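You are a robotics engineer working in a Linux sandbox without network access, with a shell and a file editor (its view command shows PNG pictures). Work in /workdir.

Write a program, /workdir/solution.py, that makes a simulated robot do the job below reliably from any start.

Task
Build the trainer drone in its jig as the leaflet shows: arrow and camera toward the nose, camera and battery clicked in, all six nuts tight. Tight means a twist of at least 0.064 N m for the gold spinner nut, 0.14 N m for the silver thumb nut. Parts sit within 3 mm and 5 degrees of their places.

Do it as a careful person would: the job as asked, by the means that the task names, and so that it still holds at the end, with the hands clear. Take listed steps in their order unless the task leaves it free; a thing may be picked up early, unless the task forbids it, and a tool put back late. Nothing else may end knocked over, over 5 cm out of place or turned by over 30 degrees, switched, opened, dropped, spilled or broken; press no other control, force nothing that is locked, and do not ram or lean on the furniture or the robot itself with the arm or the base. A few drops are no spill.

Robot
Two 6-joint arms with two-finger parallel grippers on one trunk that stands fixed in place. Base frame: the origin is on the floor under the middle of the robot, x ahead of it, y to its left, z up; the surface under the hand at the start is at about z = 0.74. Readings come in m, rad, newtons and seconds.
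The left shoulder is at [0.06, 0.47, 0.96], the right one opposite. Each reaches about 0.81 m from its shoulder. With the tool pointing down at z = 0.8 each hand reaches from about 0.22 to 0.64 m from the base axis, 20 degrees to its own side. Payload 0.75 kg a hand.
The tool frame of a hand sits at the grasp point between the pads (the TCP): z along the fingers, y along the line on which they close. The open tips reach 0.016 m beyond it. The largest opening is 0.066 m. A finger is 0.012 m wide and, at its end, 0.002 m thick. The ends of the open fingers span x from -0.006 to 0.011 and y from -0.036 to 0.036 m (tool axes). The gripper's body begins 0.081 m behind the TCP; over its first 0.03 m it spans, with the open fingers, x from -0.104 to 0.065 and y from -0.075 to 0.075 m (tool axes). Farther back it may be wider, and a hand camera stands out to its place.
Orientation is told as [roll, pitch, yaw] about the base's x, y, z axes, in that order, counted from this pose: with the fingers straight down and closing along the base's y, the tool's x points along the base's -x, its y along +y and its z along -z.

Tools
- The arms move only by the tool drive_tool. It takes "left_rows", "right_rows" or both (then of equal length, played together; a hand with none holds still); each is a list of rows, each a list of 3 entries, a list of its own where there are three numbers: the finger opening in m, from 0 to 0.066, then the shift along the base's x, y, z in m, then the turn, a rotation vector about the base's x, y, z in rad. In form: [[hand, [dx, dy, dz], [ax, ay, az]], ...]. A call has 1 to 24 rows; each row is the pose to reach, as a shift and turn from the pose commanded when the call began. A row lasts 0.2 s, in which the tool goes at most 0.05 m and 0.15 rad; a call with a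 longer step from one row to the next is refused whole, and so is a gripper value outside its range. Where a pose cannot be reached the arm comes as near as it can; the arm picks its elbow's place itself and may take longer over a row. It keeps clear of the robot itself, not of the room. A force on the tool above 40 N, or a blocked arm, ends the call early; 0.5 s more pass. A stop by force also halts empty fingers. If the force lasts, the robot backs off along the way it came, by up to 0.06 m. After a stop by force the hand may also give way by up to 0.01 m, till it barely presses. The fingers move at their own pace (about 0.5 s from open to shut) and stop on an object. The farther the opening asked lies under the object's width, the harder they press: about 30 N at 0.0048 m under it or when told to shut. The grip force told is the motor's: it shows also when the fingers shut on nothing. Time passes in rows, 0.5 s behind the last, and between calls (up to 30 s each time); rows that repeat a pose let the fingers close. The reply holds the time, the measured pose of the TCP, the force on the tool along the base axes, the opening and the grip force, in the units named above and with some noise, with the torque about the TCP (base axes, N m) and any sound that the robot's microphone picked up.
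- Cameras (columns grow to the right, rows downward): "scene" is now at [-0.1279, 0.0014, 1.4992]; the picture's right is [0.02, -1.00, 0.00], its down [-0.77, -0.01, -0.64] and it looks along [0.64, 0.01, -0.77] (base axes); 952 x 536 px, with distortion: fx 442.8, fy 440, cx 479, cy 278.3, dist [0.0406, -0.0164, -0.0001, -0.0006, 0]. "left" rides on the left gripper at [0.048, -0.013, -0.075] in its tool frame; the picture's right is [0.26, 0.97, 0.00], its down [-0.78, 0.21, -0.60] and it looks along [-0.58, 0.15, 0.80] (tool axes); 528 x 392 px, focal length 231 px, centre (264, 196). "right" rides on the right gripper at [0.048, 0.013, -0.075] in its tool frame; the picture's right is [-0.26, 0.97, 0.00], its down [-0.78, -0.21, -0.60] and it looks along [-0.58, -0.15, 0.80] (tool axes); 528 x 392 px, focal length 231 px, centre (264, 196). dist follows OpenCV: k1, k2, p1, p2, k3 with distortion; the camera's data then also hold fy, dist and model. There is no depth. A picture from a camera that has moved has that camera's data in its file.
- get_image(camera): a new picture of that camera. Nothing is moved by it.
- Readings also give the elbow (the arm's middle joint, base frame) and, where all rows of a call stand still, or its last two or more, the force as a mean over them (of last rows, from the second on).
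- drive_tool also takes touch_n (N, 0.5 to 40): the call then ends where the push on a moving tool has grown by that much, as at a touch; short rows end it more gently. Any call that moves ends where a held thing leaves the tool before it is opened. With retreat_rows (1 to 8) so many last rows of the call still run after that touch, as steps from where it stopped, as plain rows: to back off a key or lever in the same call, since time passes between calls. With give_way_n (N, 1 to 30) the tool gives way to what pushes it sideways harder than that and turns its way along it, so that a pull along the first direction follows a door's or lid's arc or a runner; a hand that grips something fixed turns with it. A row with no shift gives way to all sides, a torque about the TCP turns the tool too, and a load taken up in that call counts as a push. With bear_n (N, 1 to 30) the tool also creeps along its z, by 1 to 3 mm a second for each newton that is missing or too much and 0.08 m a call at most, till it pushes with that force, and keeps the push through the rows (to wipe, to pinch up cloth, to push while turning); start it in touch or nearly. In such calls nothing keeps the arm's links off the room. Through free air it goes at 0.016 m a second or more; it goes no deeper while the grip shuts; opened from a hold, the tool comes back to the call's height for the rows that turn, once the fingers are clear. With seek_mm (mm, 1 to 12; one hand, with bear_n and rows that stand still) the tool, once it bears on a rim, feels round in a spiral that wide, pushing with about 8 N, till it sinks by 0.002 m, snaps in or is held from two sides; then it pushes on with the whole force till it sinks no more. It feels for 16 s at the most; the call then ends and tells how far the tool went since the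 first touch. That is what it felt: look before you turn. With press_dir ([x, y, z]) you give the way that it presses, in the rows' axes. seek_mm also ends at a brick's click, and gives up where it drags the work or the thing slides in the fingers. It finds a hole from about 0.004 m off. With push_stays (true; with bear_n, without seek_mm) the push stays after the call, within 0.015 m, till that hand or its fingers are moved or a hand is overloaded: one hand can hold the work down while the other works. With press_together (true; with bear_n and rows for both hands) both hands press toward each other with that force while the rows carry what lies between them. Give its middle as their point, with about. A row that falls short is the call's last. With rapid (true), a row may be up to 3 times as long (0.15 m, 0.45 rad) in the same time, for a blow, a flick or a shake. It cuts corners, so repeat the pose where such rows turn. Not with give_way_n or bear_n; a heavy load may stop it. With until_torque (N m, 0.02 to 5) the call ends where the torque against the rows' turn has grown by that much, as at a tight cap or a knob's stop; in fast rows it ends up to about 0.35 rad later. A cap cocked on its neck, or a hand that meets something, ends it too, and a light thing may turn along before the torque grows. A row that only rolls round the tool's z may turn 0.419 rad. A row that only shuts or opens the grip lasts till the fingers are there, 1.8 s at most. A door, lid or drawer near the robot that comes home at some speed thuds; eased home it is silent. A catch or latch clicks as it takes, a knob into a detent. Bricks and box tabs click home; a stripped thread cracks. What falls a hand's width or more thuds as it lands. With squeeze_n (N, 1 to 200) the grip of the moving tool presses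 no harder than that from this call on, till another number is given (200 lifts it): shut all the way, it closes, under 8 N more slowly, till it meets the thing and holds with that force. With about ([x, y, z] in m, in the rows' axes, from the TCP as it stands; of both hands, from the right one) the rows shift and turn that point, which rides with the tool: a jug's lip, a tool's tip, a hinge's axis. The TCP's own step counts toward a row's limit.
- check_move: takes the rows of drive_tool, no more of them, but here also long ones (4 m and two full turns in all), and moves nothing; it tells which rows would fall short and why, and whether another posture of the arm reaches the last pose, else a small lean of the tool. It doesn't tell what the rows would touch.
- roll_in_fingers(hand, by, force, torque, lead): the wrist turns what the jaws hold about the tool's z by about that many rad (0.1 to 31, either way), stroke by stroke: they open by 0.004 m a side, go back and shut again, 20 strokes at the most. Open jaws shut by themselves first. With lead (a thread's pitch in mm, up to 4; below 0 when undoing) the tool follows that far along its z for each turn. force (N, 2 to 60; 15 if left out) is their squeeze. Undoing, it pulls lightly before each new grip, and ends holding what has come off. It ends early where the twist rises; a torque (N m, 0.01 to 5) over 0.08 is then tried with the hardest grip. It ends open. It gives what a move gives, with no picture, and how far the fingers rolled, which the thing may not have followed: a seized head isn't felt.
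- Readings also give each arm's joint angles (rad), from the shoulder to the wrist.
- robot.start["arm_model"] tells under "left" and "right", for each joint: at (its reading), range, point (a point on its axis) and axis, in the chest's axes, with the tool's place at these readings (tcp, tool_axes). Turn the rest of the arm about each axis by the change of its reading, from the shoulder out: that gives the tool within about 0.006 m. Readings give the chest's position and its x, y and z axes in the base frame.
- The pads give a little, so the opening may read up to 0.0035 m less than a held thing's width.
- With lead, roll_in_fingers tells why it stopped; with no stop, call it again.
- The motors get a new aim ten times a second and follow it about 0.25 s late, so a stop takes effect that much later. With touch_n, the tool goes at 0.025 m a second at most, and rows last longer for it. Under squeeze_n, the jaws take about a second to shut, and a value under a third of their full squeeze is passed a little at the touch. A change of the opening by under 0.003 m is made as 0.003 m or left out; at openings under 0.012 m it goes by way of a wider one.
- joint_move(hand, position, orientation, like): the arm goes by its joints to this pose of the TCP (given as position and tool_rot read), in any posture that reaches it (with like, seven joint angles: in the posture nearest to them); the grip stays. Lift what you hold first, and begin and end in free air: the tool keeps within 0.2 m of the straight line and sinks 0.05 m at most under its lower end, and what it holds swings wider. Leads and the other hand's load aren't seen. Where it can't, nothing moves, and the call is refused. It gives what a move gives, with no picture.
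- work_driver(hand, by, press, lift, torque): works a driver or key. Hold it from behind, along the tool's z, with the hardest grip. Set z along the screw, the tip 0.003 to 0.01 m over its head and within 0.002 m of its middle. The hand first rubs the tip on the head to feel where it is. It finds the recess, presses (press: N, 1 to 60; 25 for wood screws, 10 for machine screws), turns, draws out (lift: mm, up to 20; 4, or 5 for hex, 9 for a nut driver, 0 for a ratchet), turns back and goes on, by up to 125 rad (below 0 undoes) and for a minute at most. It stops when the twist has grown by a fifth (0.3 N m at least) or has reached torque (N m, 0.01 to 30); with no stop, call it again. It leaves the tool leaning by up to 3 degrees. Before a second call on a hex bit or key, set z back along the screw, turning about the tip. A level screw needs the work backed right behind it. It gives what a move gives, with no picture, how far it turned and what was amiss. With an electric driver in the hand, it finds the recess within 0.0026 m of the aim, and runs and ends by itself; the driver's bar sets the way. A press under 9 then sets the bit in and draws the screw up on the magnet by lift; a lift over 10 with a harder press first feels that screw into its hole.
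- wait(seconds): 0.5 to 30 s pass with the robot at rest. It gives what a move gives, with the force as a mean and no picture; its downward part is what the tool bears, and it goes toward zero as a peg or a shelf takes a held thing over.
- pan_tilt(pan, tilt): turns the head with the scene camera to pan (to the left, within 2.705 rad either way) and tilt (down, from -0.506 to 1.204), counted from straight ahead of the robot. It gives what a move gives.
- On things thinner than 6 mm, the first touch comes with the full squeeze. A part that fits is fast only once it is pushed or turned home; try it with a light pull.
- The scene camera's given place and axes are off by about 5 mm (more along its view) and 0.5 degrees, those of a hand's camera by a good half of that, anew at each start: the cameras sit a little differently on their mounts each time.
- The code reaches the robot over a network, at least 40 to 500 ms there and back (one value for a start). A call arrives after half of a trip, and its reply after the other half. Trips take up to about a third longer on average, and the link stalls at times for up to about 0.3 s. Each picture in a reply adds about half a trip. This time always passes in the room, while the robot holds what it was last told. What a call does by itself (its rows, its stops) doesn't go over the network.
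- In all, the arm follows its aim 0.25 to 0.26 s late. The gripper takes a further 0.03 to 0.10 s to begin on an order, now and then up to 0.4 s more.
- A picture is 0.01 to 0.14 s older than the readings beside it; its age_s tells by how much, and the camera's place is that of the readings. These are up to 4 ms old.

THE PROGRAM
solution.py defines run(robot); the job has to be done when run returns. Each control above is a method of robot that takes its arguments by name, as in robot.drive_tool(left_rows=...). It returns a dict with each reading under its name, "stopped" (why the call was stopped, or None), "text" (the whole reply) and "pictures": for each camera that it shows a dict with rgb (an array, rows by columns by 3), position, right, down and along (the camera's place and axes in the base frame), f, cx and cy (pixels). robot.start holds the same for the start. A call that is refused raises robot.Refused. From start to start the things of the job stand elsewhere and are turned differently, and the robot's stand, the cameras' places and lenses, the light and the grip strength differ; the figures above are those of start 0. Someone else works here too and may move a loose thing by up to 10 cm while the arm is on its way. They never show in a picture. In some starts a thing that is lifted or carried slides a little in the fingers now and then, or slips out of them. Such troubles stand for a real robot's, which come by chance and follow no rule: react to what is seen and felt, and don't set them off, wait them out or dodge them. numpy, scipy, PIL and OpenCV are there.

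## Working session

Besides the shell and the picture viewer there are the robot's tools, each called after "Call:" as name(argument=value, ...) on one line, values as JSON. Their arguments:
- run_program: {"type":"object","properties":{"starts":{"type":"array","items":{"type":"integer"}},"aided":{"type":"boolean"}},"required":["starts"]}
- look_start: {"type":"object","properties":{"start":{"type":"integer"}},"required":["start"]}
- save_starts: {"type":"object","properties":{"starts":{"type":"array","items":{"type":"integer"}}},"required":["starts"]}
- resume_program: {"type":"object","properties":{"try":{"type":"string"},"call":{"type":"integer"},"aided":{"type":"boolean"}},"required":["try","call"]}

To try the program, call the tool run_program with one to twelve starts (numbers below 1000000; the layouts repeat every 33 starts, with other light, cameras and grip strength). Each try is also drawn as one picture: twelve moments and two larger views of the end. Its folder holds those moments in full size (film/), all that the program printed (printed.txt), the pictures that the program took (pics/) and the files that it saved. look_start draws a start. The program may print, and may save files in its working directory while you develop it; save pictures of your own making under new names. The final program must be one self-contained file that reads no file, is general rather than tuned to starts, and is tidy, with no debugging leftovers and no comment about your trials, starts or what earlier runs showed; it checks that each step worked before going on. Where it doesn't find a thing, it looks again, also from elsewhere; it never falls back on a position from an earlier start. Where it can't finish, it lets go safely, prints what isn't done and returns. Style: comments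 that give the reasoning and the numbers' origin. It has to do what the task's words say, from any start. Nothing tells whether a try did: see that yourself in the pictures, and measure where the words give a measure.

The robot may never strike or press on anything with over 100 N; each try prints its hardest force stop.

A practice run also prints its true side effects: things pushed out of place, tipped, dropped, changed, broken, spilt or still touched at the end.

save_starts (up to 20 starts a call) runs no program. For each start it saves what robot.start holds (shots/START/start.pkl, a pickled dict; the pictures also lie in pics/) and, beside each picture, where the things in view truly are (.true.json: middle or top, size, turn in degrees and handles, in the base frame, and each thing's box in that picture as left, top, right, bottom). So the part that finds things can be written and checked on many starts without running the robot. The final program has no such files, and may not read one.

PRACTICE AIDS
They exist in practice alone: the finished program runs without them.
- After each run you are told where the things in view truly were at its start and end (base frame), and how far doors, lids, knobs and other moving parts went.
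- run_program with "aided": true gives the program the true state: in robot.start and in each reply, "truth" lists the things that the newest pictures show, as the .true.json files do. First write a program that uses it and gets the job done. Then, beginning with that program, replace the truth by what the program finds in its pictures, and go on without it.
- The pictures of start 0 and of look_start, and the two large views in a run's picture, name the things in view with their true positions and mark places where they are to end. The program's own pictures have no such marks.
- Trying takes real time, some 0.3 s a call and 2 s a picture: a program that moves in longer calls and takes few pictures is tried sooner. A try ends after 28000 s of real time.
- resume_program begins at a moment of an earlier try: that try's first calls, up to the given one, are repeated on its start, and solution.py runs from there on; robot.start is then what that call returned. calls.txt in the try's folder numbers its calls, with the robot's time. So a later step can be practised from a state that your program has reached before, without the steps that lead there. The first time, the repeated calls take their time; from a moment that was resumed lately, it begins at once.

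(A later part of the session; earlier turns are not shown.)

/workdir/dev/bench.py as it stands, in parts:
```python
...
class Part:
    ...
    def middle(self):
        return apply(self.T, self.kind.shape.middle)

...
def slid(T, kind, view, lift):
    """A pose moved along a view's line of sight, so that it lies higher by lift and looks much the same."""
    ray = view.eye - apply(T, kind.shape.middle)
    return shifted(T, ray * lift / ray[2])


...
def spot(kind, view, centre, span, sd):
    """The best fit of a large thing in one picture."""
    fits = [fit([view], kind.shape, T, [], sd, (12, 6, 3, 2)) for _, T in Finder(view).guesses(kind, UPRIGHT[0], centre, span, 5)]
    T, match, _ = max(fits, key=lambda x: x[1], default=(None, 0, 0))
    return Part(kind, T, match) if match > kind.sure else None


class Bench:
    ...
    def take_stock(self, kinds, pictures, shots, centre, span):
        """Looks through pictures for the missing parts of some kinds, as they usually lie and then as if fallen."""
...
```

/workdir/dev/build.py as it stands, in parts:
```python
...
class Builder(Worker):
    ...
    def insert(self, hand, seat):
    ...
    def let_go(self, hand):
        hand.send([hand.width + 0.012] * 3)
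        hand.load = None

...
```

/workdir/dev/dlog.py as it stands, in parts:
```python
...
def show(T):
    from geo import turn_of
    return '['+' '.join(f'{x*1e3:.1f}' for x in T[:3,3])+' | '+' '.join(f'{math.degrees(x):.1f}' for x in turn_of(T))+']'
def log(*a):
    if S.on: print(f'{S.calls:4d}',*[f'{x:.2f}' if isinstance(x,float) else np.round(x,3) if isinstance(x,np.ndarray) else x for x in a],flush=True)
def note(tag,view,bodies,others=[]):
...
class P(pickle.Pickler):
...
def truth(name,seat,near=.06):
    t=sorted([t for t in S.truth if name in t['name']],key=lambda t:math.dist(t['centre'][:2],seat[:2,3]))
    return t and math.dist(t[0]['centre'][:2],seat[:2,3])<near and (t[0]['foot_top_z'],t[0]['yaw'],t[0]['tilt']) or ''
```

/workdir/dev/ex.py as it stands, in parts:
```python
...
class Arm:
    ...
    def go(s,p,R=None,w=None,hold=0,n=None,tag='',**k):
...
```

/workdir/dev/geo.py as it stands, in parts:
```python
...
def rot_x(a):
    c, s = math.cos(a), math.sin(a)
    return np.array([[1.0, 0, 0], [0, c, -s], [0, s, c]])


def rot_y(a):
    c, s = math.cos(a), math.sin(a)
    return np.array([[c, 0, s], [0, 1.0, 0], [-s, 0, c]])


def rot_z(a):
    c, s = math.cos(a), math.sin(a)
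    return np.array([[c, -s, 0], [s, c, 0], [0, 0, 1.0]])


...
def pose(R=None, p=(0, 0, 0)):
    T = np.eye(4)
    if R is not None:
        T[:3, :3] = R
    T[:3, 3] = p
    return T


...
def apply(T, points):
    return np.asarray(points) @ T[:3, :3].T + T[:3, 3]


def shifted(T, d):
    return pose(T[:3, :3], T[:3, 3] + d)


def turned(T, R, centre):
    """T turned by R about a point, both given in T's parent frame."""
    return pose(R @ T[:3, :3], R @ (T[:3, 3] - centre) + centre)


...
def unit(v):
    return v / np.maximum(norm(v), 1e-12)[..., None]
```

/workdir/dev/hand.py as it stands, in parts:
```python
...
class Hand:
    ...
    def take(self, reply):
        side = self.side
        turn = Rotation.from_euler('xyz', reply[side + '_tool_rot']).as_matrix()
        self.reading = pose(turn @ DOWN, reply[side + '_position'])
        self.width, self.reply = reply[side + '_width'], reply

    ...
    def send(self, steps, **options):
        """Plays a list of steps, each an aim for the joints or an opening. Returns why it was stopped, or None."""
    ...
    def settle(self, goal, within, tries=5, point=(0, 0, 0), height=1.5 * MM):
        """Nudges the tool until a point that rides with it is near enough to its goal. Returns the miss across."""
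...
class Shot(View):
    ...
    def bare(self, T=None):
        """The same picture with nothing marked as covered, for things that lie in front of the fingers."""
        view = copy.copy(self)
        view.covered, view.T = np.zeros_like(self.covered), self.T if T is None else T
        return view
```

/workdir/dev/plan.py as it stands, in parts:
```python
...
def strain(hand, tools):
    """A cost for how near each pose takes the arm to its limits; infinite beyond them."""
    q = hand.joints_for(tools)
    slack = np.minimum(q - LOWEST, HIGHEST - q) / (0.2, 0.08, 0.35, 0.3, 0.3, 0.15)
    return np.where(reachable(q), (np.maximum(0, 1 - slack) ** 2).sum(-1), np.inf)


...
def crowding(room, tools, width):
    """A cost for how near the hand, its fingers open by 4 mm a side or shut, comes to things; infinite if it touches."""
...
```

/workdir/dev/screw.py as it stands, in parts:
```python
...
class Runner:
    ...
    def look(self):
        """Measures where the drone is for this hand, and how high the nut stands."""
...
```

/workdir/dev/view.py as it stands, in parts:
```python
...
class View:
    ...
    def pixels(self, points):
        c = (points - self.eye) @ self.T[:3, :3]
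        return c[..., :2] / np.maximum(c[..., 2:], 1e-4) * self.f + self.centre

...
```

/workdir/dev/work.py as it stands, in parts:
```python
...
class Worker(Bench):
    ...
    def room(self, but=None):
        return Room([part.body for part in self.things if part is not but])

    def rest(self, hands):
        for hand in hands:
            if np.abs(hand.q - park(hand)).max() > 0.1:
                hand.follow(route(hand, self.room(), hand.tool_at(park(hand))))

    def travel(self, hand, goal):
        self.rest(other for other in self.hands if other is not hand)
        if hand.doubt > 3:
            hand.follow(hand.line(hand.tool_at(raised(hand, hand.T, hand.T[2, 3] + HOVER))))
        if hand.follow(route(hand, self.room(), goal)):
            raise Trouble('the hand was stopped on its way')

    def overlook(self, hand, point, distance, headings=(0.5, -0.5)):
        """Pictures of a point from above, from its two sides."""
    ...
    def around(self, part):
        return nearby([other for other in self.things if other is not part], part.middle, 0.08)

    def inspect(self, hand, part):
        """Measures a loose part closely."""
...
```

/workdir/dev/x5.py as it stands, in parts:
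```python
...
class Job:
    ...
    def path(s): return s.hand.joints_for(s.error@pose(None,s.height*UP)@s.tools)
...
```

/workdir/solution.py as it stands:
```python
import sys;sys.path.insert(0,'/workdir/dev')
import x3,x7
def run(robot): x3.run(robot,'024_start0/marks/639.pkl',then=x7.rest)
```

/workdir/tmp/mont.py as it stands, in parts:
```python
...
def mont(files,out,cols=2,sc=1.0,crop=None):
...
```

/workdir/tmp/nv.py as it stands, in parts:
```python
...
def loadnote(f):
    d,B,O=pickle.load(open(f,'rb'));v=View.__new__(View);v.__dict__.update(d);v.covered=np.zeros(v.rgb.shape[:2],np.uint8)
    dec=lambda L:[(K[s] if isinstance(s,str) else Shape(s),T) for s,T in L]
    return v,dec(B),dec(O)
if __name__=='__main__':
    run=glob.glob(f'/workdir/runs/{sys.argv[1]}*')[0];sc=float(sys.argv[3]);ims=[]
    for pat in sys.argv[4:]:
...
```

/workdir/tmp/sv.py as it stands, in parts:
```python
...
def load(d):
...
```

View /workdir/tmp/m.png

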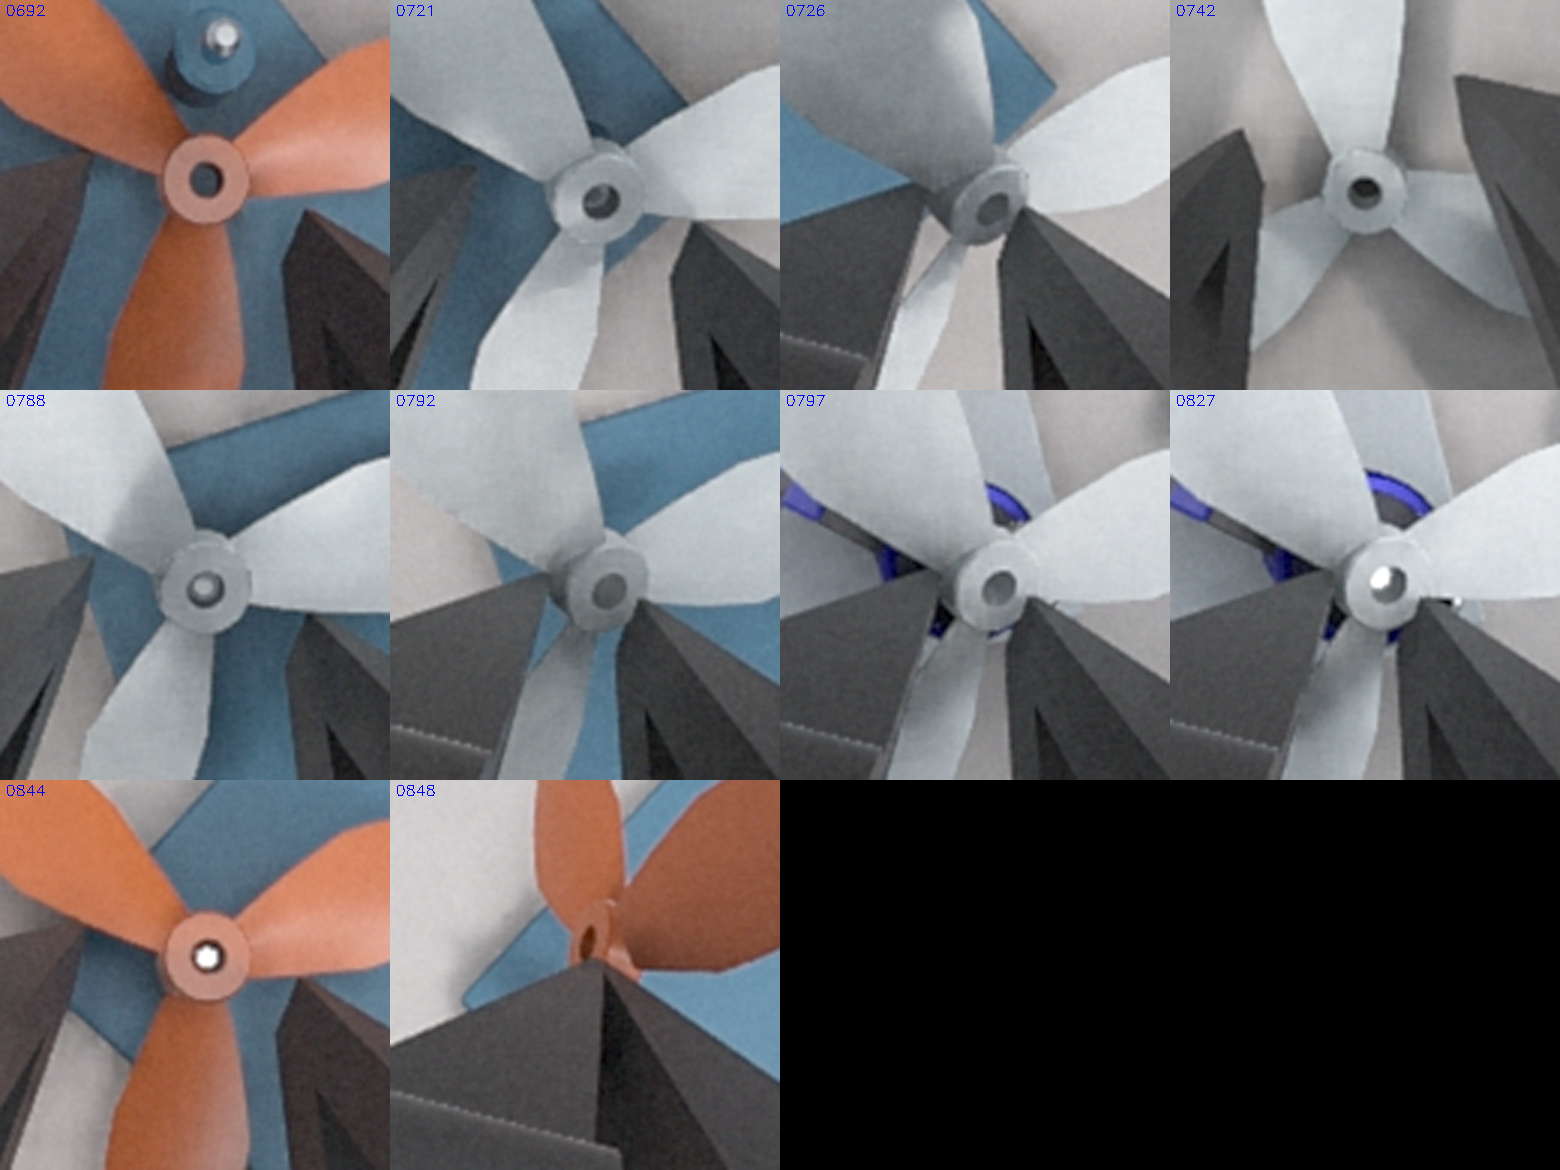

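```bash
cd /workdir/dev; cat > x7.py <<'E'
from screw import *
from x5 import put,drop,fetch
import dlog
def held(hand,kind,T0,tag):
    shot=hand.look();view=shot.bare(hand.mount);fingers=[(shot.fingers,np.eye(4))]
    starts=[turned(T0,rot(np.radians(v)),PAD) for v in [(0,0,0)]+[(a,b,0) for a in(-24,-12,0,12,24) for b in(-10,0,10)]]
    T,m,_=max((fit([view],kind.shape,S,fingers,[.002]*3+[.1]*3,(10,6,3,2),150,pivot=apply(inv(S),PAD)) for S in starts),key=lambda x:x[1])
    log(tag,show(pose(T[:3,:3]@T0[:3,:3].T,apply(T@inv(T0),PAD)-PAD)),m,'w',hand.width*1e3,hand.reply[hand.side+'_grip_force'],truth('prop',hand.T@T,.04))
    note('held',view,[(kind.shape,T)],fingers);return T
def grab(b,hand,part,r,roll,squeeze,deep):
    kind=part.kind;s=1 if kind is BLUE_PROP else -1;b.inspect(hand,part)
    z=min((0,.006,.02),key=lambda z:abs(z-part.foot));part.T=slid(part.T,kind,type('V',(),dict(eye=(hand.T@hand.mount)[:3,3])),z-part.foot);first=part.T
    c=np.array([r,1.5*s,deep])*MM
    opts=[]
    for k in range(3):
        R=rot_z(k*2*math.pi/3)@rot_x(math.radians(roll)*s)@DOWN;H=pose(R,rot_z(k*2*math.pi/3)@c-R@PAD);opts.append((float(strain(hand,(part.T@H)[None])[0])+float(crowding(b.room(part),(part.T@H)[None],np.array([.024]))[0]>2),H))
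    cost,H=min(opts,key=lambda o:o[0]);log('TEST',r,roll,squeeze,deep,'cost',cost,'z',z)
    hand.opening=.04;b.travel(hand,shifted(part.T@H,.03*UP));shot=hand.look()
    part.T,m,_=fit([shot],kind.shape,part.T,b.around(part),[1.5*MM,1.5*MM,.3*MM,.003,.003,.03],(5,3,2));log('refit',show(inv(first)@part.T),m)
    hand.opening=.032;hand.go(part.T@H,.05,free=False);hand.settle(part.T@H,MM,1,PAD,MM);shot=hand.look();note('open',shot,[part.body]);log('miss',show(inv(part.T@H)@hand.T),truth('prop',part.T,.04))
    hand.send([0.0]*4,squeeze_n=squeeze);T=held(hand,kind,inv(hand.T)@part.T,'  closed');b.loose.remove(part);hand.load=Part(kind,T)
    hand.go(shifted(hand.T,.03*UP),.06,free=False);T=held(hand,kind,T,'  lifted')
    hand.take(b.robot.wait(seconds=8));hand.load.T=hand.expected=held(hand,kind,T,'  waited')
def props(b):
    hand=b.hands[0];b.rest(b.hands[1:]);P=[p for p in b.loose if p.kind in(BLUE_PROP,WHITE_PROP)];P.sort(key=lambda p:p.middle[0]+p.middle[1]*.1)
    part=P[0];kind=part.kind;spot=pose(None,(.31,.0,TABLE))
    for v in ((29,0,10,1),(29,0,10,2),(29,0,200,2),(29,0,4,2),(40,0,10,2),(40,0,200,2),(29,7,200,3),(49,0,10,2),(20,0,10,2)):
        grab(b,hand,part,*v)
        if hand.width<.008: break
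        L=hand.load.T;k=round(math.atan2(*apply(inv(L),PAD)[1::-1])/(2*math.pi/3));goal=spot@pose(rot_z(-1.0-k*2*math.pi/3))
        b.travel(hand,shifted(goal,.02*UP)@inv(L));held(hand,kind,L,'  carried');hand.go(shifted(goal,.002*UP)@inv(L),.04,free=False);b.let_go(hand);hand.go(shifted(hand.T,.05*UP));part=Part(kind,goal);b.loose.append(part)
    if hand.load: b.let_go(hand)
    grab(b,hand,P[1],29,0,200,1)
E
sed -i 's/x7.rest/x7.props/' ../solution.py
```

```text
(no output)
```

Call:
resume_program(try="024_start0", call=639, aided=true)

```text
start 0: the program ran to its end; ended at 1865 s after 35 calls; force stops 0; side effects: tq prop front left is still touched; picture: runs/026_start0/film.png
truly, at the start (base frame, m): bottom plate middle [0.665, -0.165, 0.767], turned -176.0 degrees; red motor arm middle [0.364, -0.246, 0.76], turned -1.0 degrees; red motor arm middle [0.363, -0.144, 0.76], turned 82.0 degrees; grey motor arm middle [0.422, -0.346, 0.76], turned 76.0 degrees; grey motor arm middle [0.367, -0.516, 0.76], turned 72.0 degrees; clamp plate middle [0.533, -0.26, 0.765], turned -58.0 degrees; autopilot board middle [0.345, -0.029, 0.748], turned -146.0 degrees; battery plate middle [0.642, -0.459, 0.751], turned -84.0 degrees; white propeller middle [0.454, 0.327, 0.764], turned 0.0 degrees; blue propeller middle [0.586, 0.329, 0.764], turned 0.0 degrees; white propeller middle [0.454, 0.191, 0.764], turned 0.0 degrees; blue propeller middle [0.573, 0.205, 0.75], turned 6.0 degrees; yellow camera middle [0.354, 0.054, 0.751], turned 157.0 degrees; silver thumb nut middle [0.408, 0.092, 0.746], turned 147.0 degrees; silver thumb nut middle [0.523, 0.429, 0.746], turned -35.0 degrees; trainer battery middle [0.323, -0.381, 0.756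], turned 45.0 degrees
truly, at the end (base frame, m): bottom plate middle [0.493, -0.05, 0.791], turned -90.0 degrees; red motor arm middle [0.454, -0.103, 0.788], turned -134.0 degrees; red motor arm middle [0.454, 0.004, 0.788], turned 134.0 degrees; grey motor arm middle [0.559, 0.001, 0.788], turned 43.0 degrees; grey motor arm middle [0.558, -0.102, 0.788], turned -44.0 degrees; clamp plate middle [0.505, -0.05, 0.787], turned -90.0 degrees; battery plate middle [0.505, -0.051, 0.808], turned -90.0 degrees; white propeller middle [0.445, 0.329, 0.815], turned 30.0 degrees; blue propeller middle [0.586, 0.329, 0.764], turned 0.0 degrees; white propeller middle [0.421, 0.209, 0.748], turned 12.0 degrees; blue propeller middle [0.573, 0.205, 0.75], turned 6.0 degrees; yellow camera middle [0.427, -0.049, 0.781], turned -90.0 degrees; silver thumb nut middle [0.557, -0.05, 0.813], turned -130.0 degrees; silver thumb nut middle [0.453, -0.05, 0.812], turned -10.0 degrees; trainer battery middle [0.323, -0.381, 0.756], turned 45.0 degrees; gold spinner nut middle [0.356, 0.126, 0.747], turned 30.0 degrees
```

```bash
cd /workdir; cut -c1-170 runs/026_start0/out.txt | grep -v "settle\|flat"
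```

```text
 646 inspect white propeller [-0.5 0.9 1.7 | 2.7 2.8 -0.7] 0.80 foot 18.66 tilt 0.92
 646 TEST 29 0 10 1 cost 0.00 z 0.02
 649 refit [-0.7 1.1 0.7 | 0.1 0.0 -0.1] 0.80
 652 miss [-0.4 0.2 0.3 | -0.1 0.1 0.1] ([0.76, 0.767], 0.0, 0)
 654   closed [-1.1 -1.8 1.0 | -28.1 -14.2 -0.4] 0.17 w 0.00 3.90 ([0.734, 0.762], 12.0, 11)
 656   lifted [-1.3 1.4 -0.4 | -25.4 6.9 0.0] 0.18 w 0.00 4.10 ([0.734, 0.762], 12.0, 11)
 658   waited [-0.6 -0.8 -0.8 | -12.3 -10.0 -0.1] 0.20 w 0.00 3.50 ([0.734, 0.762], 12.0, 11)
 663 inspect white propeller [-0.5 0.1 -1.4 | 1.2 -2.8 0.0] 0.80 foot 18.18 tilt 0.44
 663 TEST 29 0 200 1 cost 0.00 z 0.02
 666 refit [-1.0 1.3 0.4 | 0.0 0.0 -0.0] 0.80
 668 miss [-0.2 -0.3 -0.6 | 0.2 0.3 -0.1] ([0.76, 0.767], 0.0, 0)
 670   closed [0.5 -0.6 0.7 | 27.8 11.1 0.0] 0.23 w 3.40 29.70 ([0.737, 0.819], 9.0, 49)
 672   lifted [3.1 -2.9 -0.1 | 16.4 6.8 2.0] 0.27 w 0.00 30.10 ([0.762, 0.862], 28.0, 78)
 674   waited [-0.3 -0.8 -0.0 | 23.4 10.5 2.7] 0.44 w 0.00 29.80 ([0.765, 0.865], 30.0, 79)
```

```bash
cd /workdir/dev; cat > x7.py <<'E'
from screw import *
from x5 import put,drop,fetch
import dlog
def held(hand,kind,T0,tag):
    shot=hand.look();view=shot.bare(hand.mount);fingers=[(shot.fingers,np.eye(4))]
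    starts=[turned(T0,rot(np.radians(v)),PAD) for v in [(0,0,0)]+[(a,b,0) for a in(-12,0,12) for b in(-12,0,12)]]
    T,m,_=max((fit([view],kind.shape,S,fingers,[.002]*3+[.1]*3,(10,6,3,2),150,pivot=apply(inv(S),PAD)) for S in starts),key=lambda x:x[1])
    log(tag,show(pose(T[:3,:3]@T0[:3,:3].T,T[:3,3]-T0[:3,3])),m,'w',hand.width*1e3,hand.reply[hand.side+'_grip_force'],truth('prop',hand.T@T,.04))
    note('held',view,[(kind.shape,T)],fingers);return T
def grab(b,hand,part,lean,e,z0,phi,squeeze):
    kind=part.kind;s=1 if kind is BLUE_PROP else -1;b.inspect(hand,part)
    z=min((0,.006,.02),key=lambda z:abs(z-part.foot));part.T=slid(part.T,kind,type('V',(),dict(eye=(hand.T@hand.mount)[:3,3])),z-part.foot);first=part.T
    opts=[];l=math.radians(lean)
    for k in range(3):
      for f in (1,-1):
        t=rot_z(k*2*math.pi/3+s*math.radians(phi))[:,1]*s;Z=t*math.sin(l)-UP*math.cos(l);E=t*math.cos(l)+UP*math.sin(l);R=np.column_stack([f*E,np.cross(Z,f*E),Z])
        H=pose(R,(UP*z0+(e-5)*E)*MM-R@(np.array([3.2,0,16])*MM));eye=unit(R@(hand.mount[:3,3]-PAD))[2]
        opts.append((float(strain(hand,(part.T@H)[None])[0])+(1-eye)+float(crowding(b.room(part),(shifted(part.T,.002*UP)@H)[None],np.array([.012]))[0]>2),H,f))
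    cost,H,f=min(opts,key=lambda o:o[0]);log('TEST',lean,e,z0,phi,squeeze,'cost',cost,f,'z',z)
    hand.opening=.024;b.travel(hand,shifted(part.T@H,.025*UP))
    for h in (.005,0):
        shot=hand.look();part.T,m,_=fit([shot],kind.shape,part.T,b.around(part),[1.5*MM,1.5*MM,.7*MM,.003,.003,.03],(5,3,2));log('refit',show(inv(first)@part.T),m)
        hand.opening=.018;hand.go(shifted(part.T@H,h*UP),.04,free=h>0)
    shot=hand.look();note('open',shot,[part.body]);log('miss',show(inv(part.T@H)@hand.T),truth('prop',part.T,.04))
    hand.send([0.0]*4,squeeze_n=squeeze);T=held(hand,kind,inv(hand.T)@part.T,'  closed');b.loose.remove(part);hand.load=Part(kind,T)
    hand.go(shifted(hand.T,.03*UP),.06,free=False);T=held(hand,kind,T,'  lifted');hand.load.T=hand.expected=T
def props(b,V=((26,1.5,4.3,-5,10),(26,1.5,4.3,-5,200),(26,1.5,3.5,-5,10),(26,1.5,4.3,-5,10),(13,1.5,4.5,-5,10),(0,1.5,4.7,-5,10),(26,3,4.3,-5,10),(26,.5,4.3,-5,10),(26,1.5,3,-5,200),(26,1.5,5.3,-5,10),(-20,1,4.7,-5,10))):
    hand=b.hands[0];b.rest(b.hands[1:]);P=[p for p in b.loose if p.kind in(BLUE_PROP,WHITE_PROP)];P.sort(key=lambda p:p.middle[0]+p.middle[1]*.1)
    spots=[(.31,.0),(.31,.4),(.45,.52),(.32,.56)];part=None
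    for v in V:
        if part is None:
            if not P: break
            part=P.pop(0);spot=pose(None,(*spots.pop(0),TABLE))
        try: grab(b,hand,part,*v)
        except Trouble as t: log(t);part=None;continue
        kind=part.kind
        if hand.width<.008: b.let_go(hand);part=None;continue
        L=hand.load.T;goal=min((spot@pose(rot_z(a)) for a in np.arange(0,6.28,.2)),key=lambda G:strain(hand,(G@inv(L))[None])[0]+.1*gap(G@inv(L),hand.T)[1])
        b.travel(hand,shifted(goal,.02*UP)@inv(L));held(hand,kind,L,'  carried');hand.go(shifted(goal,.001*UP)@inv(L),.04,free=False);b.let_go(hand);hand.go(shifted(hand.T,.05*UP));part=Part(kind,goal);b.loose.append(part)
E
```

```text
(no output)
```

Call:
resume_program(try="024_start0", call=639, aided=true)

```text
start 0: the program ran to its end; ended at 1885 s after 54 calls; force stops 0; side effects: none; picture: runs/027_start0/film.png
truly, at the start (base frame, m): bottom plate middle [0.665, -0.165, 0.767], turned -176.0 degrees; red motor arm middle [0.364, -0.246, 0.76], turned -1.0 degrees; red motor arm middle [0.363, -0.144, 0.76], turned 82.0 degrees; grey motor arm middle [0.422, -0.346, 0.76], turned 76.0 degrees; grey motor arm middle [0.367, -0.516, 0.76], turned 72.0 degrees; clamp plate middle [0.533, -0.26, 0.765], turned -58.0 degrees; autopilot board middle [0.345, -0.029, 0.748], turned -146.0 degrees; battery plate middle [0.642, -0.459, 0.751], turned -84.0 degrees; white propeller middle [0.454, 0.327, 0.764], turned 0.0 degrees; blue propeller middle [0.586, 0.329, 0.764], turned 0.0 degrees; white propeller middle [0.454, 0.191, 0.764], turned 0.0 degrees; blue propeller middle [0.573, 0.205, 0.75], turned 6.0 degrees; yellow camera middle [0.354, 0.054, 0.751], turned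 157.0 degrees; silver thumb nut middle [0.408, 0.092, 0.746], turned 147.0 degrees; silver thumb nut middle [0.523, 0.429, 0.746], turned -35.0 degrees; trainer battery middle [0.323, -0.381, 0.756], turned 45.0 degrees
truly, at the end (base frame, m): bottom plate middle [0.493, -0.05, 0.791], turned -90.0 degrees; red motor arm middle [0.454, -0.103, 0.788], turned -134.0 degrees; red motor arm middle [0.454, 0.004, 0.788], turned 134.0 degrees; grey motor arm middle [0.559, 0.001, 0.788], turned 43.0 degrees; grey motor arm middle [0.558, -0.102, 0.788], turned -44.0 degrees; clamp plate middle [0.505, -0.05, 0.787], turned -90.0 degrees; battery plate middle [0.505, -0.051, 0.808], turned -90.0 degrees; white propeller middle [0.322, 0.403, 0.744], turned -38.0 degrees; blue propeller middle [0.586, 0.329, 0.764], turned 0.0 degrees; white propeller middle [0.319, -0.01, 0.744], turned -88.0 degrees; blue propeller middle [0.573, 0.205, 0.75], turned 6.0 degrees; yellow camera middle [0.427, -0.049, 0.781], turned -90.0 degrees; silver thumb nut middle [0.557, -0.05, 0.813], turned -130.0 degrees; silver thumb nut middle [0.453, -0.05, 0.812], turned -10.0 degrees; trainer battery middle [0.323, -0.381, 0.756], turned 45.0 degrees; gold spinner nut middle [0.356, 0.126, 0.747], turned 30.0 degrees
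```

```bash
cd /workdir; cut -c1-170 runs/027_start0/out.txt | grep -v "settle\|flat\|inspect"
```

```text
 646 TEST 26 1.50 4.30 -5 10 cost 0.01 1 z 0.02
 648 refit [-1.1 1.8 1.1 | -0.1 -0.1 -0.0] 0.79
 650 refit [-1.4 1.6 0.6 | 0.0 -0.1 -0.0] 0.78
 652 miss [-0.2 0.3 -0.8 | -0.1 -0.1 0.1] ([0.76, 0.767], 0.0, 0)
 654   closed [-0.9 2.6 1.9 | -21.0 8.5 -2.4] 0.18 w 10.90 9.40 ([0.759, 0.768], -23.0, 1)
 656   lifted [2.1 0.4 -3.9 | -9.5 6.7 3.9] 0.28 w 10.90 9.80 ([0.788, 0.797], -23.0, 1)
 658   carried [-1.4 -3.1 1.7 | 22.6 -4.0 17.1] 0.63 w 10.90 9.80 ([0.727, 0.796], -80.0, 30)
 666 TEST 26 1.50 4.30 -5 200 cost 0.41 -1 z 0
 668 refit [-0.1 -0.1 1.0 | 0.2 0.1 -0.1] 0.81
 670 refit [-0.2 -0.2 0.9 | 0.4 0.4 -0.1] 0.78
 672 miss [-0.7 0.6 -1.9 | -0.0 -0.1 0.1] ([0.735, 0.754], -84.0, 5)
 674   closed [-2.2 0.5 -0.2 | 5.0 -6.8 2.3] 0.73 w 0.00 23.90 ([0.731, 0.757], -88.0, 8)
 676   lifted [-0.8 -0.6 -0.9 | 17.3 -13.8 -0.7] 0.27 w 0.00 23.40 ([0.74, 0.747], -88.0, 0)
 682 TEST 26 1.50 3.50 -5 10 cost 0.01 1 z 0.02
 684 refit [-1.7 1.5 0.5 | -0.0 -0.0 0.1] 0.78
 686 refit [-1.9 1.8 0.1 | 0.0 -0.1 0.0] 0.78
 688 miss [0.8 1.1 -0.8 | -0.1 0.2 -0.1] ([0.76, 0.767], 0.0, 0)
 690   closed [-1.2 2.4 1.9 | -13.3 8.4 -1.8] 0.17 w 11.20 8.50 ([0.75, 0.775], -21.0, 7)
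 692   lifted [0.2 1.9 -0.3 | -17.5 16.3 -0.6] 0.24 w 11.20 8.40 ([0.784, 0.801], -22.0, 4)
 693 STOP drive_tool stopped in row 14 (left hand): the held thing left the tool; the commanded pose is now the measured one
Traceback (most recent call last):
  File "/workdir/dev/x3.py", line 12, in run
    (then or Builder.build)(b)
    ~~~~~~~~~~~~~~~~~~~~~~~^^^
  File "/workdir/dev/x7.py", line 39, in props
    b.travel(hand,shifted(goal,.02*UP)@inv(L));held(hand,kind,L,'  carried');hand.go(shifted(goal,.001*UP)@inv(L),.04,free=False);b.let_go(hand);hand.go(shifted(hand.T,.0
    ~~~~~~~~^^^^^^^^^^^^^^^^^^^^^^^^^^^^^^^^^^
  File "/workdir/dev/work.py", line 56, in travel
    raise Trouble('the hand was stopped on its way')
hand.Trouble: the hand was stopped on its way
```

```bash
cd /workdir; cat > tmp/zoom.py <<'E'
import sys;sys.path.insert(0,'/workdir/tmp');sys.path.insert(0,'/workdir/dev')
from nv import *
run=glob.glob(f'/workdir/runs/{sys.argv[1]}*')[0];h=int(sys.argv[2]);ims=[]
for n in sys.argv[3:]:
  for f in [f for f in sorted(glob.glob(f'{run}/notes/*{n}*')) if 'sight' not in f and 'inspect' not in f]:
    v,B,O=loadnote(f);c=v.pixels(B[0][1][:3,3]).astype(int)
    x0,y0=max(0,c[0]-h),max(0,c[1]-h)
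    im=cv2.resize(v.rgb[y0:y0+2*h,x0:x0+2*h,::-1],(390,390),interpolation=cv2.INTER_CUBIC)
    im=(255*(im/255)**.7).astype(np.uint8)
    cv2.putText(im,f.split('/')[-1][:4]+f.split('/')[-1][9:-4],(5,15),0,.5,(0,0,255));ims.append(im)
mont(ims,'/workdir/tmp/m.png',4)
E
python tmp/zoom.py 027 65 06
```

```text
(no output)
```

View /workdir/tmp/m.png

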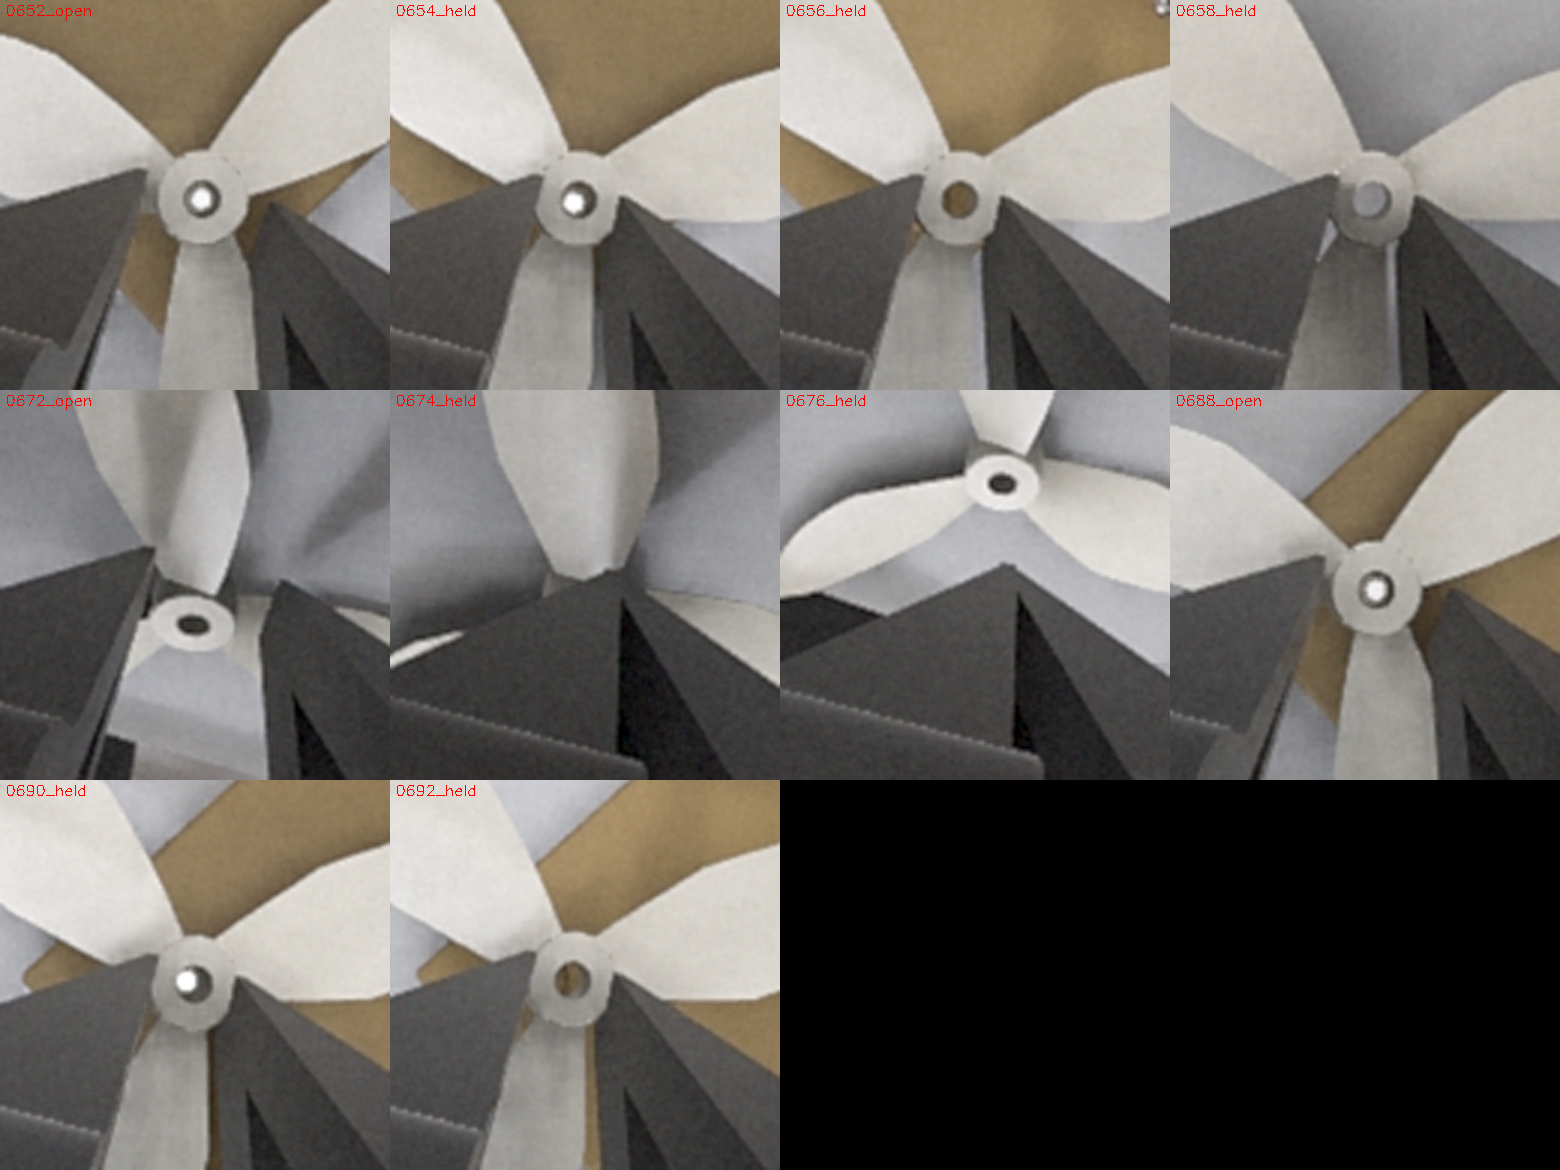

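```bash
cd /workdir/dev; cat > x7.py <<'E'
from screw import *
from x5 import put,drop,fetch
import dlog
def tilt(hand): 
    t=truth('prop',hand.T,.07);return t and (round(t[0][0]+t[0][1],3)/2,t[1],t[2])
def held(hand,kind,T0):
    shot=hand.look();note('held',shot.bare(hand.mount),[(kind.shape,T0)],[(shot.fingers,np.eye(4))]);t=tilt(hand)
    return f'| w {hand.width*1e3:.1f} '+(f'z {t[0]*1e3-740:.0f} yaw {t[1]:.0f} tilt {t[2]}' if t else '')
def hub(lean,e,z0,phi):
    def poses(s):
      l=math.radians(lean)
      for k in range(3):
        for f in (1,-1):
          t=rot_z(k*2*math.pi/3+s*math.radians(phi))[:,1]*s;Z=t*math.sin(l)-UP*math.cos(l);E=t*math.cos(l)+UP*math.sin(l);R=np.column_stack([f*E,np.cross(Z,f*E),Z])
          yield pose(R,(UP*z0+(e-5)*E)*MM-R@(np.array([3.2,0,16])*MM))
    return f'hub {lean} {e} {z0} {phi}',poses,.018
def blade(r,roll,deep):
    def poses(s):
      for k in range(3):
        for f in (0,math.pi):
          R=rot_z(k*2*math.pi/3)@rot_x(math.radians(roll)*s)@DOWN@rot_z(f);yield pose(R,rot_z(k*2*math.pi/3)@np.array([r,1.5*s,4.3])*MM-R@np.array([3,0,16-deep])*MM)
    return f'blade {r} {roll} {deep}',poses,.028
def grab(b,hand,part,way,squeeze):
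    name,poses,opening=way;kind=part.kind;s=1 if kind is BLUE_PROP else -1;b.inspect(hand,part)
    z=min((0,.006,.02),key=lambda z:abs(z-part.foot));part.T=slid(part.T,kind,type('V',(),dict(eye=(hand.T@hand.mount)[:3,3])),z-part.foot);first=part.T;room=b.room(part)
    H=min(poses(s),key=lambda H:float(strain(hand,(part.T@H)[None])[0])+(1-unit(H[:3,:3]@(hand.mount[:3,3]-PAD))[2])+float(crowding(room,(shifted(part.T,.006*UP)@H)[None],np.array([.012]))[0]>2)+.2*(apply(inv(H),(0,0,0))[0]<0))
    hand.opening=opening+.006;b.travel(hand,shifted(part.T@H,.025*UP))
    for h in (.007,0):
        shot=hand.look();part.T,m,_=fit([shot],kind.shape,part.T,b.around(part),[1.5*MM,1.5*MM,.05*MM,.003,.003,.03],(5,3,2),prior=first)
        hand.opening=opening;hand.go(shifted(part.T@H,h*UP),.04,free=h>0)
    out=[f'{name} sq {squeeze} z {z*1e3:.0f} miss',show(inv(part.T@H)@hand.T).split('|')[0],held(hand,kind,inv(hand.T)@part.T)]
    hand.send([0.0]*4,squeeze_n=squeeze);T=inv(hand.T)@part.T;out.append(held(hand,kind,T));b.loose.remove(part);hand.load=Part(kind,T)
    hand.go(shifted(hand.T,.03*UP),.06,free=False);out.append(held(hand,kind,T));return out
def sweep(b,V):
    hand=b.hands[0];b.rest(b.hands[1:]);P=[p for p in b.loose if p.kind in(BLUE_PROP,WHITE_PROP)];P.sort(key=lambda p:p.middle[0]+p.middle[1]*.1)
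    spots=[(.31,.0),(.31,.4),(.45,.52),(.32,.56)];part=None
    for way,squeeze in V:
        if part is None:
            if not P: break
            part=P.pop(0);spot=pose(None,(*spots.pop(0),TABLE))
        kind=part.kind
        try:
            out=grab(b,hand,part,way,squeeze)
            if hand.width>.008:
                L=hand.load.T;goal=min((spot@pose(rot_z(a)) for a in np.arange(0,6.28,.2)),key=lambda G:strain(hand,(G@inv(L))[None])[0]+.1*gap(G@inv(L),hand.T)[1])
                b.travel(hand,shifted(goal,.02*UP)@inv(L));hand.take(b.robot.wait(seconds=6));out.append(held(hand,kind,L));hand.go(shifted(goal,.002*UP)@inv(L),.04,free=False)
            else: hand.go(shifted(hand.T,-.025*UP),free=False)
        except Trouble as t: out.append(str(t))
        log('TEST',*out);b.let_go(hand);at=apply(hand.T,PAD);hand.go(shifted(hand.T,.06*UP));hand.opening=WIDEST
        if part in b.loose: b.loose.remove(part)
        shots=b.overlook(hand,at*(1,1,0)+TABLE*UP,.25);n=len(b.loose);b.take_stock([kind],shots,shots,at[:2],.12);part=b.loose[-1] if len(b.loose)>n else None
def props(b):
    sweep(b,[(hub(0,1.5,2.5,-5),10),(hub(0,1.5,2.5,-5),10),(hub(0,1.5,2.5,-5),200),(hub(0,3,2.5,-5),10),(hub(0,3,2.5,-5),200),(hub(-20,1,2.5,-5),10),(hub(-20,1,2.5,-5),200),(hub(10,1.5,2.5,-5),200),(hub(0,1.5,1,-15),200),(hub(0,5,2.5,-5),200),
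      (blade(49,5,5),10),(blade(49,5,5),200),(blade(40,8,5),10),(blade(40,8,5),200),(blade(29,12,5),10),(blade(29,12,5),200)])
E
```

```text
(no output)
```

Call:
resume_program(try="024_start0", call=639, aided=true)

```text
start 0: the program ran to its end; ended at 2493 s after 372 calls; force stops 0; side effects: none; picture: runs/028_start0/film.png
truly, at the start (base frame, m): bottom plate middle [0.665, -0.165, 0.767], turned -176.0 degrees; red motor arm middle [0.364, -0.246, 0.76], turned -1.0 degrees; red motor arm middle [0.363, -0.144, 0.76], turned 82.0 degrees; grey motor arm middle [0.422, -0.346, 0.76], turned 76.0 degrees; grey motor arm middle [0.367, -0.516, 0.76], turned 72.0 degrees; clamp plate middle [0.533, -0.26, 0.765], turned -58.0 degrees; autopilot board middle [0.345, -0.029, 0.748], turned -146.0 degrees; battery plate middle [0.642, -0.459, 0.751], turned -84.0 degrees; white propeller middle [0.454, 0.327, 0.764], turned 0.0 degrees; blue propeller middle [0.586, 0.329, 0.764], turned 0.0 degrees; white propeller middle [0.454, 0.191, 0.764], turned 0.0 degrees; blue propeller middle [0.573, 0.205, 0.75], turned 6.0 degrees; yellow camera middle [0.354, 0.054, 0.751], turned 157.0 degrees; silver thumb nut middle [0.408, 0.092, 0.746], turned 147.0 degrees; silver thumb nut middle [0.523, 0.429, 0.746], turned -35.0 degrees; trainer battery middle [0.323, -0.381, 0.756], turned 45.0 degrees
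truly, at the end (base frame, m): bottom plate middle [0.493, -0.05, 0.791], turned -90.0 degrees; red motor arm middle [0.454, -0.103, 0.788], turned -134.0 degrees; red motor arm middle [0.454, 0.004, 0.788], turned 134.0 degrees; grey motor arm middle [0.559, 0.001, 0.788], turned 43.0 degrees; grey motor arm middle [0.558, -0.102, 0.788], turned -44.0 degrees; clamp plate middle [0.505, -0.05, 0.787], turned -90.0 degrees; autopilot board middle [0.506, -0.05, 0.783], turned -90.0 degrees; battery plate middle [0.505, -0.051, 0.808], turned -90.0 degrees; white propeller middle [0.454, 0.327, 0.764], turned 0.0 degrees; blue propeller middle [0.586, 0.329, 0.764], turned 0.0 degrees; white propeller middle [0.289, 0.054, 0.744], turned -31.0 degrees; blue propeller middle [0.573, 0.205, 0.75], turned 6.0 degrees; yellow camera middle [0.427, -0.049, 0.781], turned -90.0 degrees; silver thumb nut middle [0.557, -0.05, 0.813], turned -130.0 degrees; silver thumb nut middle [0.453, -0.05, 0.812], turned -10.0 degrees; trainer battery middle [0.323, -0.381, 0.756], turned 45.0 degrees
```

```bash
cd /workdir; cut -c1-230 runs/028_start0/out.txt | grep -v "settle\|flat\|inspect"
```

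```text
 660 TEST hub 0 1.5 2.5 -5 sq 10 z 20 miss [-0.1 1.2 -0.7  | w 17.6 z 24 yaw -1 tilt 12 | w 14.8 z 24 yaw -4 tilt 15 | w 14.6 z 52 yaw -4 tilt 15 | w 14.6 z 20 yaw -10 tilt 15
 681 TEST hub 0 1.5 2.5 -5 sq 10 z 0 miss [0.2 1.2 -1.0  | w 18.2 z 4 yaw -4 tilt 0 | w 0.0 z 4 yaw -4 tilt 0 | w 0.0 z 4 yaw -4 tilt 0
 702 TEST hub 0 1.5 2.5 -5 sq 200 z 0 miss [0.7 1.4 -2.8  | w 18.2 z 4 yaw -4 tilt 6 | w 0.0 z 6 yaw -9 tilt 6 | w 0.0 z 4 yaw -9 tilt 0
 726 TEST hub 0 3 2.5 -5 sq 10 z 0 miss [-0.0 0.9 -3.2  | w 18.2 z 3 yaw -9 tilt 4 | w 10.9 z 4 yaw -33 tilt 1 | w 10.9 z 32 yaw -33 tilt 1 | w 10.9 z 21 yaw -30 tilt 1
 750 TEST hub 0 3 2.5 -5 sq 200 z 0 miss [-1.6 -0.6 -2.5  | w 17.6 z 6 yaw -30 tilt 6 | w 10.6 z 4 yaw -49 tilt 1 | w 10.6 z 32 yaw -49 tilt 1 | w 10.6 z 19 yaw -53 tilt 1
 775 TEST hub -20 1 2.5 -5 sq 10 z 0 miss [1.5 -0.5 -1.9  | w 18.5 z 4 yaw -53 tilt 4 | w 11.5 z 4 yaw -59 tilt 0 | w 11.2 z 32 yaw -59 tilt 0 | w 11.2 z 22 yaw -69 tilt 1
 800 TEST hub -20 1 2.5 -5 sq 200 z 0 miss [1.4 -0.8 -2.0  | w 18.2 z 4 yaw -70 tilt 4 | w 10.4 z 4 yaw -92 tilt 1 | w 10.4 z 34 yaw -92 tilt 0 | w 10.4 z 22 yaw -96 tilt 1
 825 TEST hub 10 1.5 2.5 -5 sq 200 z 0 miss [-0.3 -0.4 -1.3  | w 18.2 z 2 yaw -98 tilt 6 | w 13.2 z 3 yaw -106 tilt 5 | w 13.2 z 31 yaw -106 tilt 5 | w 12.9 z 22 yaw -106 tilt 5
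 846 TEST hub 0 1.5 1 -15 sq 200 z 0 miss [-1.6 2.9 -5.5  | w 17.9 z 4 yaw -107 tilt 1 | w 0.0 z 4 yaw -107 tilt 0 | w 0.0 z 4 yaw -107 tilt 0
 865 STOP drive_tool stopped in row 1 (left hand): the held thing left the tool; the commanded pose is now the measured one
 867 TEST hub 0 5 2.5 -5 sq 200 z 0 miss [-0.5 -1.1 -3.5  | w 17.9 z 3 yaw -107 tilt 4 | w 9.8 z 4 yaw -127 tilt 1 | w 0.0 z 4 yaw -128 tilt 0
 891 TEST blade 49 5 5 sq 10 z 0 miss [-1.0 -0.8 -0.9  | w 28.3 z 4 yaw -128 tilt 0 | w 15.4 z 4 yaw -126 tilt 0 | w 15.4 z 31 yaw -126 tilt 0 | w 15.4 z 22 yaw -123 tilt 1
 915 TEST blade 49 5 5 sq 200 z 0 miss [-0.1 -1.3 -1.2  | w 27.7 z 4 yaw -123 tilt 0 | w 15.1 z 4 yaw -123 tilt 0 | w 15.1 z 31 yaw -123 tilt 0 | w 15.1 z 22 yaw -119 tilt 1
 939 TEST blade 40 8 5 sq 10 z 0 miss [-0.6 -0.9 -1.8  | w 28.0 z 4 yaw -119 tilt 0 | w 17.9 z 4 yaw -115 tilt 0 | w 17.9 z 30 yaw -115 tilt 0 | w 17.9 z 24 yaw -109 tilt 1
 963 TEST blade 40 8 5 sq 200 z 0 miss [-0.5 -0.2 -2.0  | w 28.3 z 4 yaw -110 tilt 0 | w 17.4 z 4 yaw -109 tilt 1 | w 17.4 z 32 yaw -109 tilt 1 | w 17.4 z 21 yaw -108 tilt 1
 984 TEST blade 29 12 5 sq 10 z 0 miss [-1.5 -2.3 -3.1  | w 28.0 z 4 yaw -108 tilt 0 | w 17.6 z 7 yaw -109 tilt 8 | w 0.0 z 4 yaw -105 tilt 0
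1005 TEST blade 29 12 5 sq 200 z 0 miss [-0.4 -1.3 -3.1  | w 29.7 z 4 yaw -107 tilt 0 | w 0.0  | w 0.0 
```

```bash
cd /workdir/dev; cat >> x7.py <<'E'
def leaned(r,roll,lean):
    def poses(s):
      l=math.radians(lean)
      for k in range(3):
        for f in (0,math.pi):
          R=rot_z(k*2*math.pi/3)@rot_x(math.radians(roll)*s)@rot_y(l)@DOWN@rot_z(f);z=-1.5+3*math.cos(l)+5*abs(math.sin(l));yield pose(R,rot_z(k*2*math.pi/3)@np.array([r,1.0*s,z])*MM-R@PAD)
    return f'leaned {r} {roll} {lean}',poses,.028
def props(b):
    global FRESH
    sweep(b,[(leaned(46,0,0),200)]);sweep(b,[(leaned(46,0,35),200),(leaned(46,0,0),200),(leaned(46,0,-35),200),(leaned(46,0,35),200),(leaned(46,6,-45),200),(leaned(42,0,0),200),(leaned(52,0,0),200),(leaned(52,0,-35),200),(leaned(46,-8,0),200),(leaned(38,0,0),200)])
E
python - <<'E'
s=open('x7.py').read()
s=s.replace("    spots=[(.31,.0),(.31,.4),(.45,.52),(.32,.56)];part=None","    part=None;P=[p for p in P if p.middle[0]>.4]").replace("def sweep(b,V):","spots=[(.31,.0),(.31,.4),(.45,.52),(.32,.56)]\ndef sweep(b,V):")
open('x7.py','w').write(s)
E
```

```text
(no output)
```

Call:
resume_program(try="024_start0", call=639, aided=true)

```text
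start 0: the program ran to its end; ended at 2254 s after 254 calls; force stops 0; side effects: none; picture: runs/029_start0/film.png
truly, at the start (base frame, m): bottom plate middle [0.665, -0.165, 0.767], turned -176.0 degrees; red motor arm middle [0.364, -0.246, 0.76], turned -1.0 degrees; red motor arm middle [0.363, -0.144, 0.76], turned 82.0 degrees; grey motor arm middle [0.422, -0.346, 0.76], turned 76.0 degrees; grey motor arm middle [0.367, -0.516, 0.76], turned 72.0 degrees; clamp plate middle [0.533, -0.26, 0.765], turned -58.0 degrees; autopilot board middle [0.345, -0.029, 0.748], turned -146.0 degrees; battery plate middle [0.642, -0.459, 0.751], turned -84.0 degrees; white propeller middle [0.454, 0.327, 0.764], turned 0.0 degrees; blue propeller middle [0.586, 0.329, 0.764], turned 0.0 degrees; white propeller middle [0.454, 0.191, 0.764], turned 0.0 degrees; blue propeller middle [0.573, 0.205, 0.75], turned 6.0 degrees; yellow camera middle [0.354, 0.054, 0.751], turned 157.0 degrees; silver thumb nut middle [0.408, 0.092, 0.746], turned 147.0 degrees; silver thumb nut middle [0.523, 0.429, 0.746], turned -35.0 degrees; trainer battery middle [0.323, -0.381, 0.756], turned 45.0 degrees
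truly, at the end (base frame, m): bottom plate middle [0.493, -0.05, 0.791], turned -90.0 degrees; red motor arm middle [0.454, -0.103, 0.788], turned -134.0 degrees; red motor arm middle [0.454, 0.004, 0.788], turned 134.0 degrees; grey motor arm middle [0.559, 0.001, 0.788], turned 43.0 degrees; grey motor arm middle [0.558, -0.102, 0.788], turned -44.0 degrees; clamp plate middle [0.505, -0.05, 0.787], turned -90.0 degrees; battery plate middle [0.505, -0.051, 0.808], turned -90.0 degrees; white propeller middle [0.31, 0.381, 0.744], turned 48.0 degrees; blue propeller middle [0.586, 0.329, 0.764], turned 0.0 degrees; white propeller middle [0.47, 0.205, 0.75], turned 36.0 degrees; blue propeller middle [0.573, 0.205, 0.75], turned 6.0 degrees; yellow camera middle [0.427, -0.049, 0.781], turned -90.0 degrees; silver thumb nut middle [0.557, -0.05, 0.813], turned -130.0 degrees; silver thumb nut middle [0.453, -0.05, 0.812], turned -10.0 degrees; trainer battery middle [0.323, -0.381, 0.756], turned 45.0 degrees; gold spinner nut middle [0.356, 0.126, 0.747], turned 30.0 degrees
```

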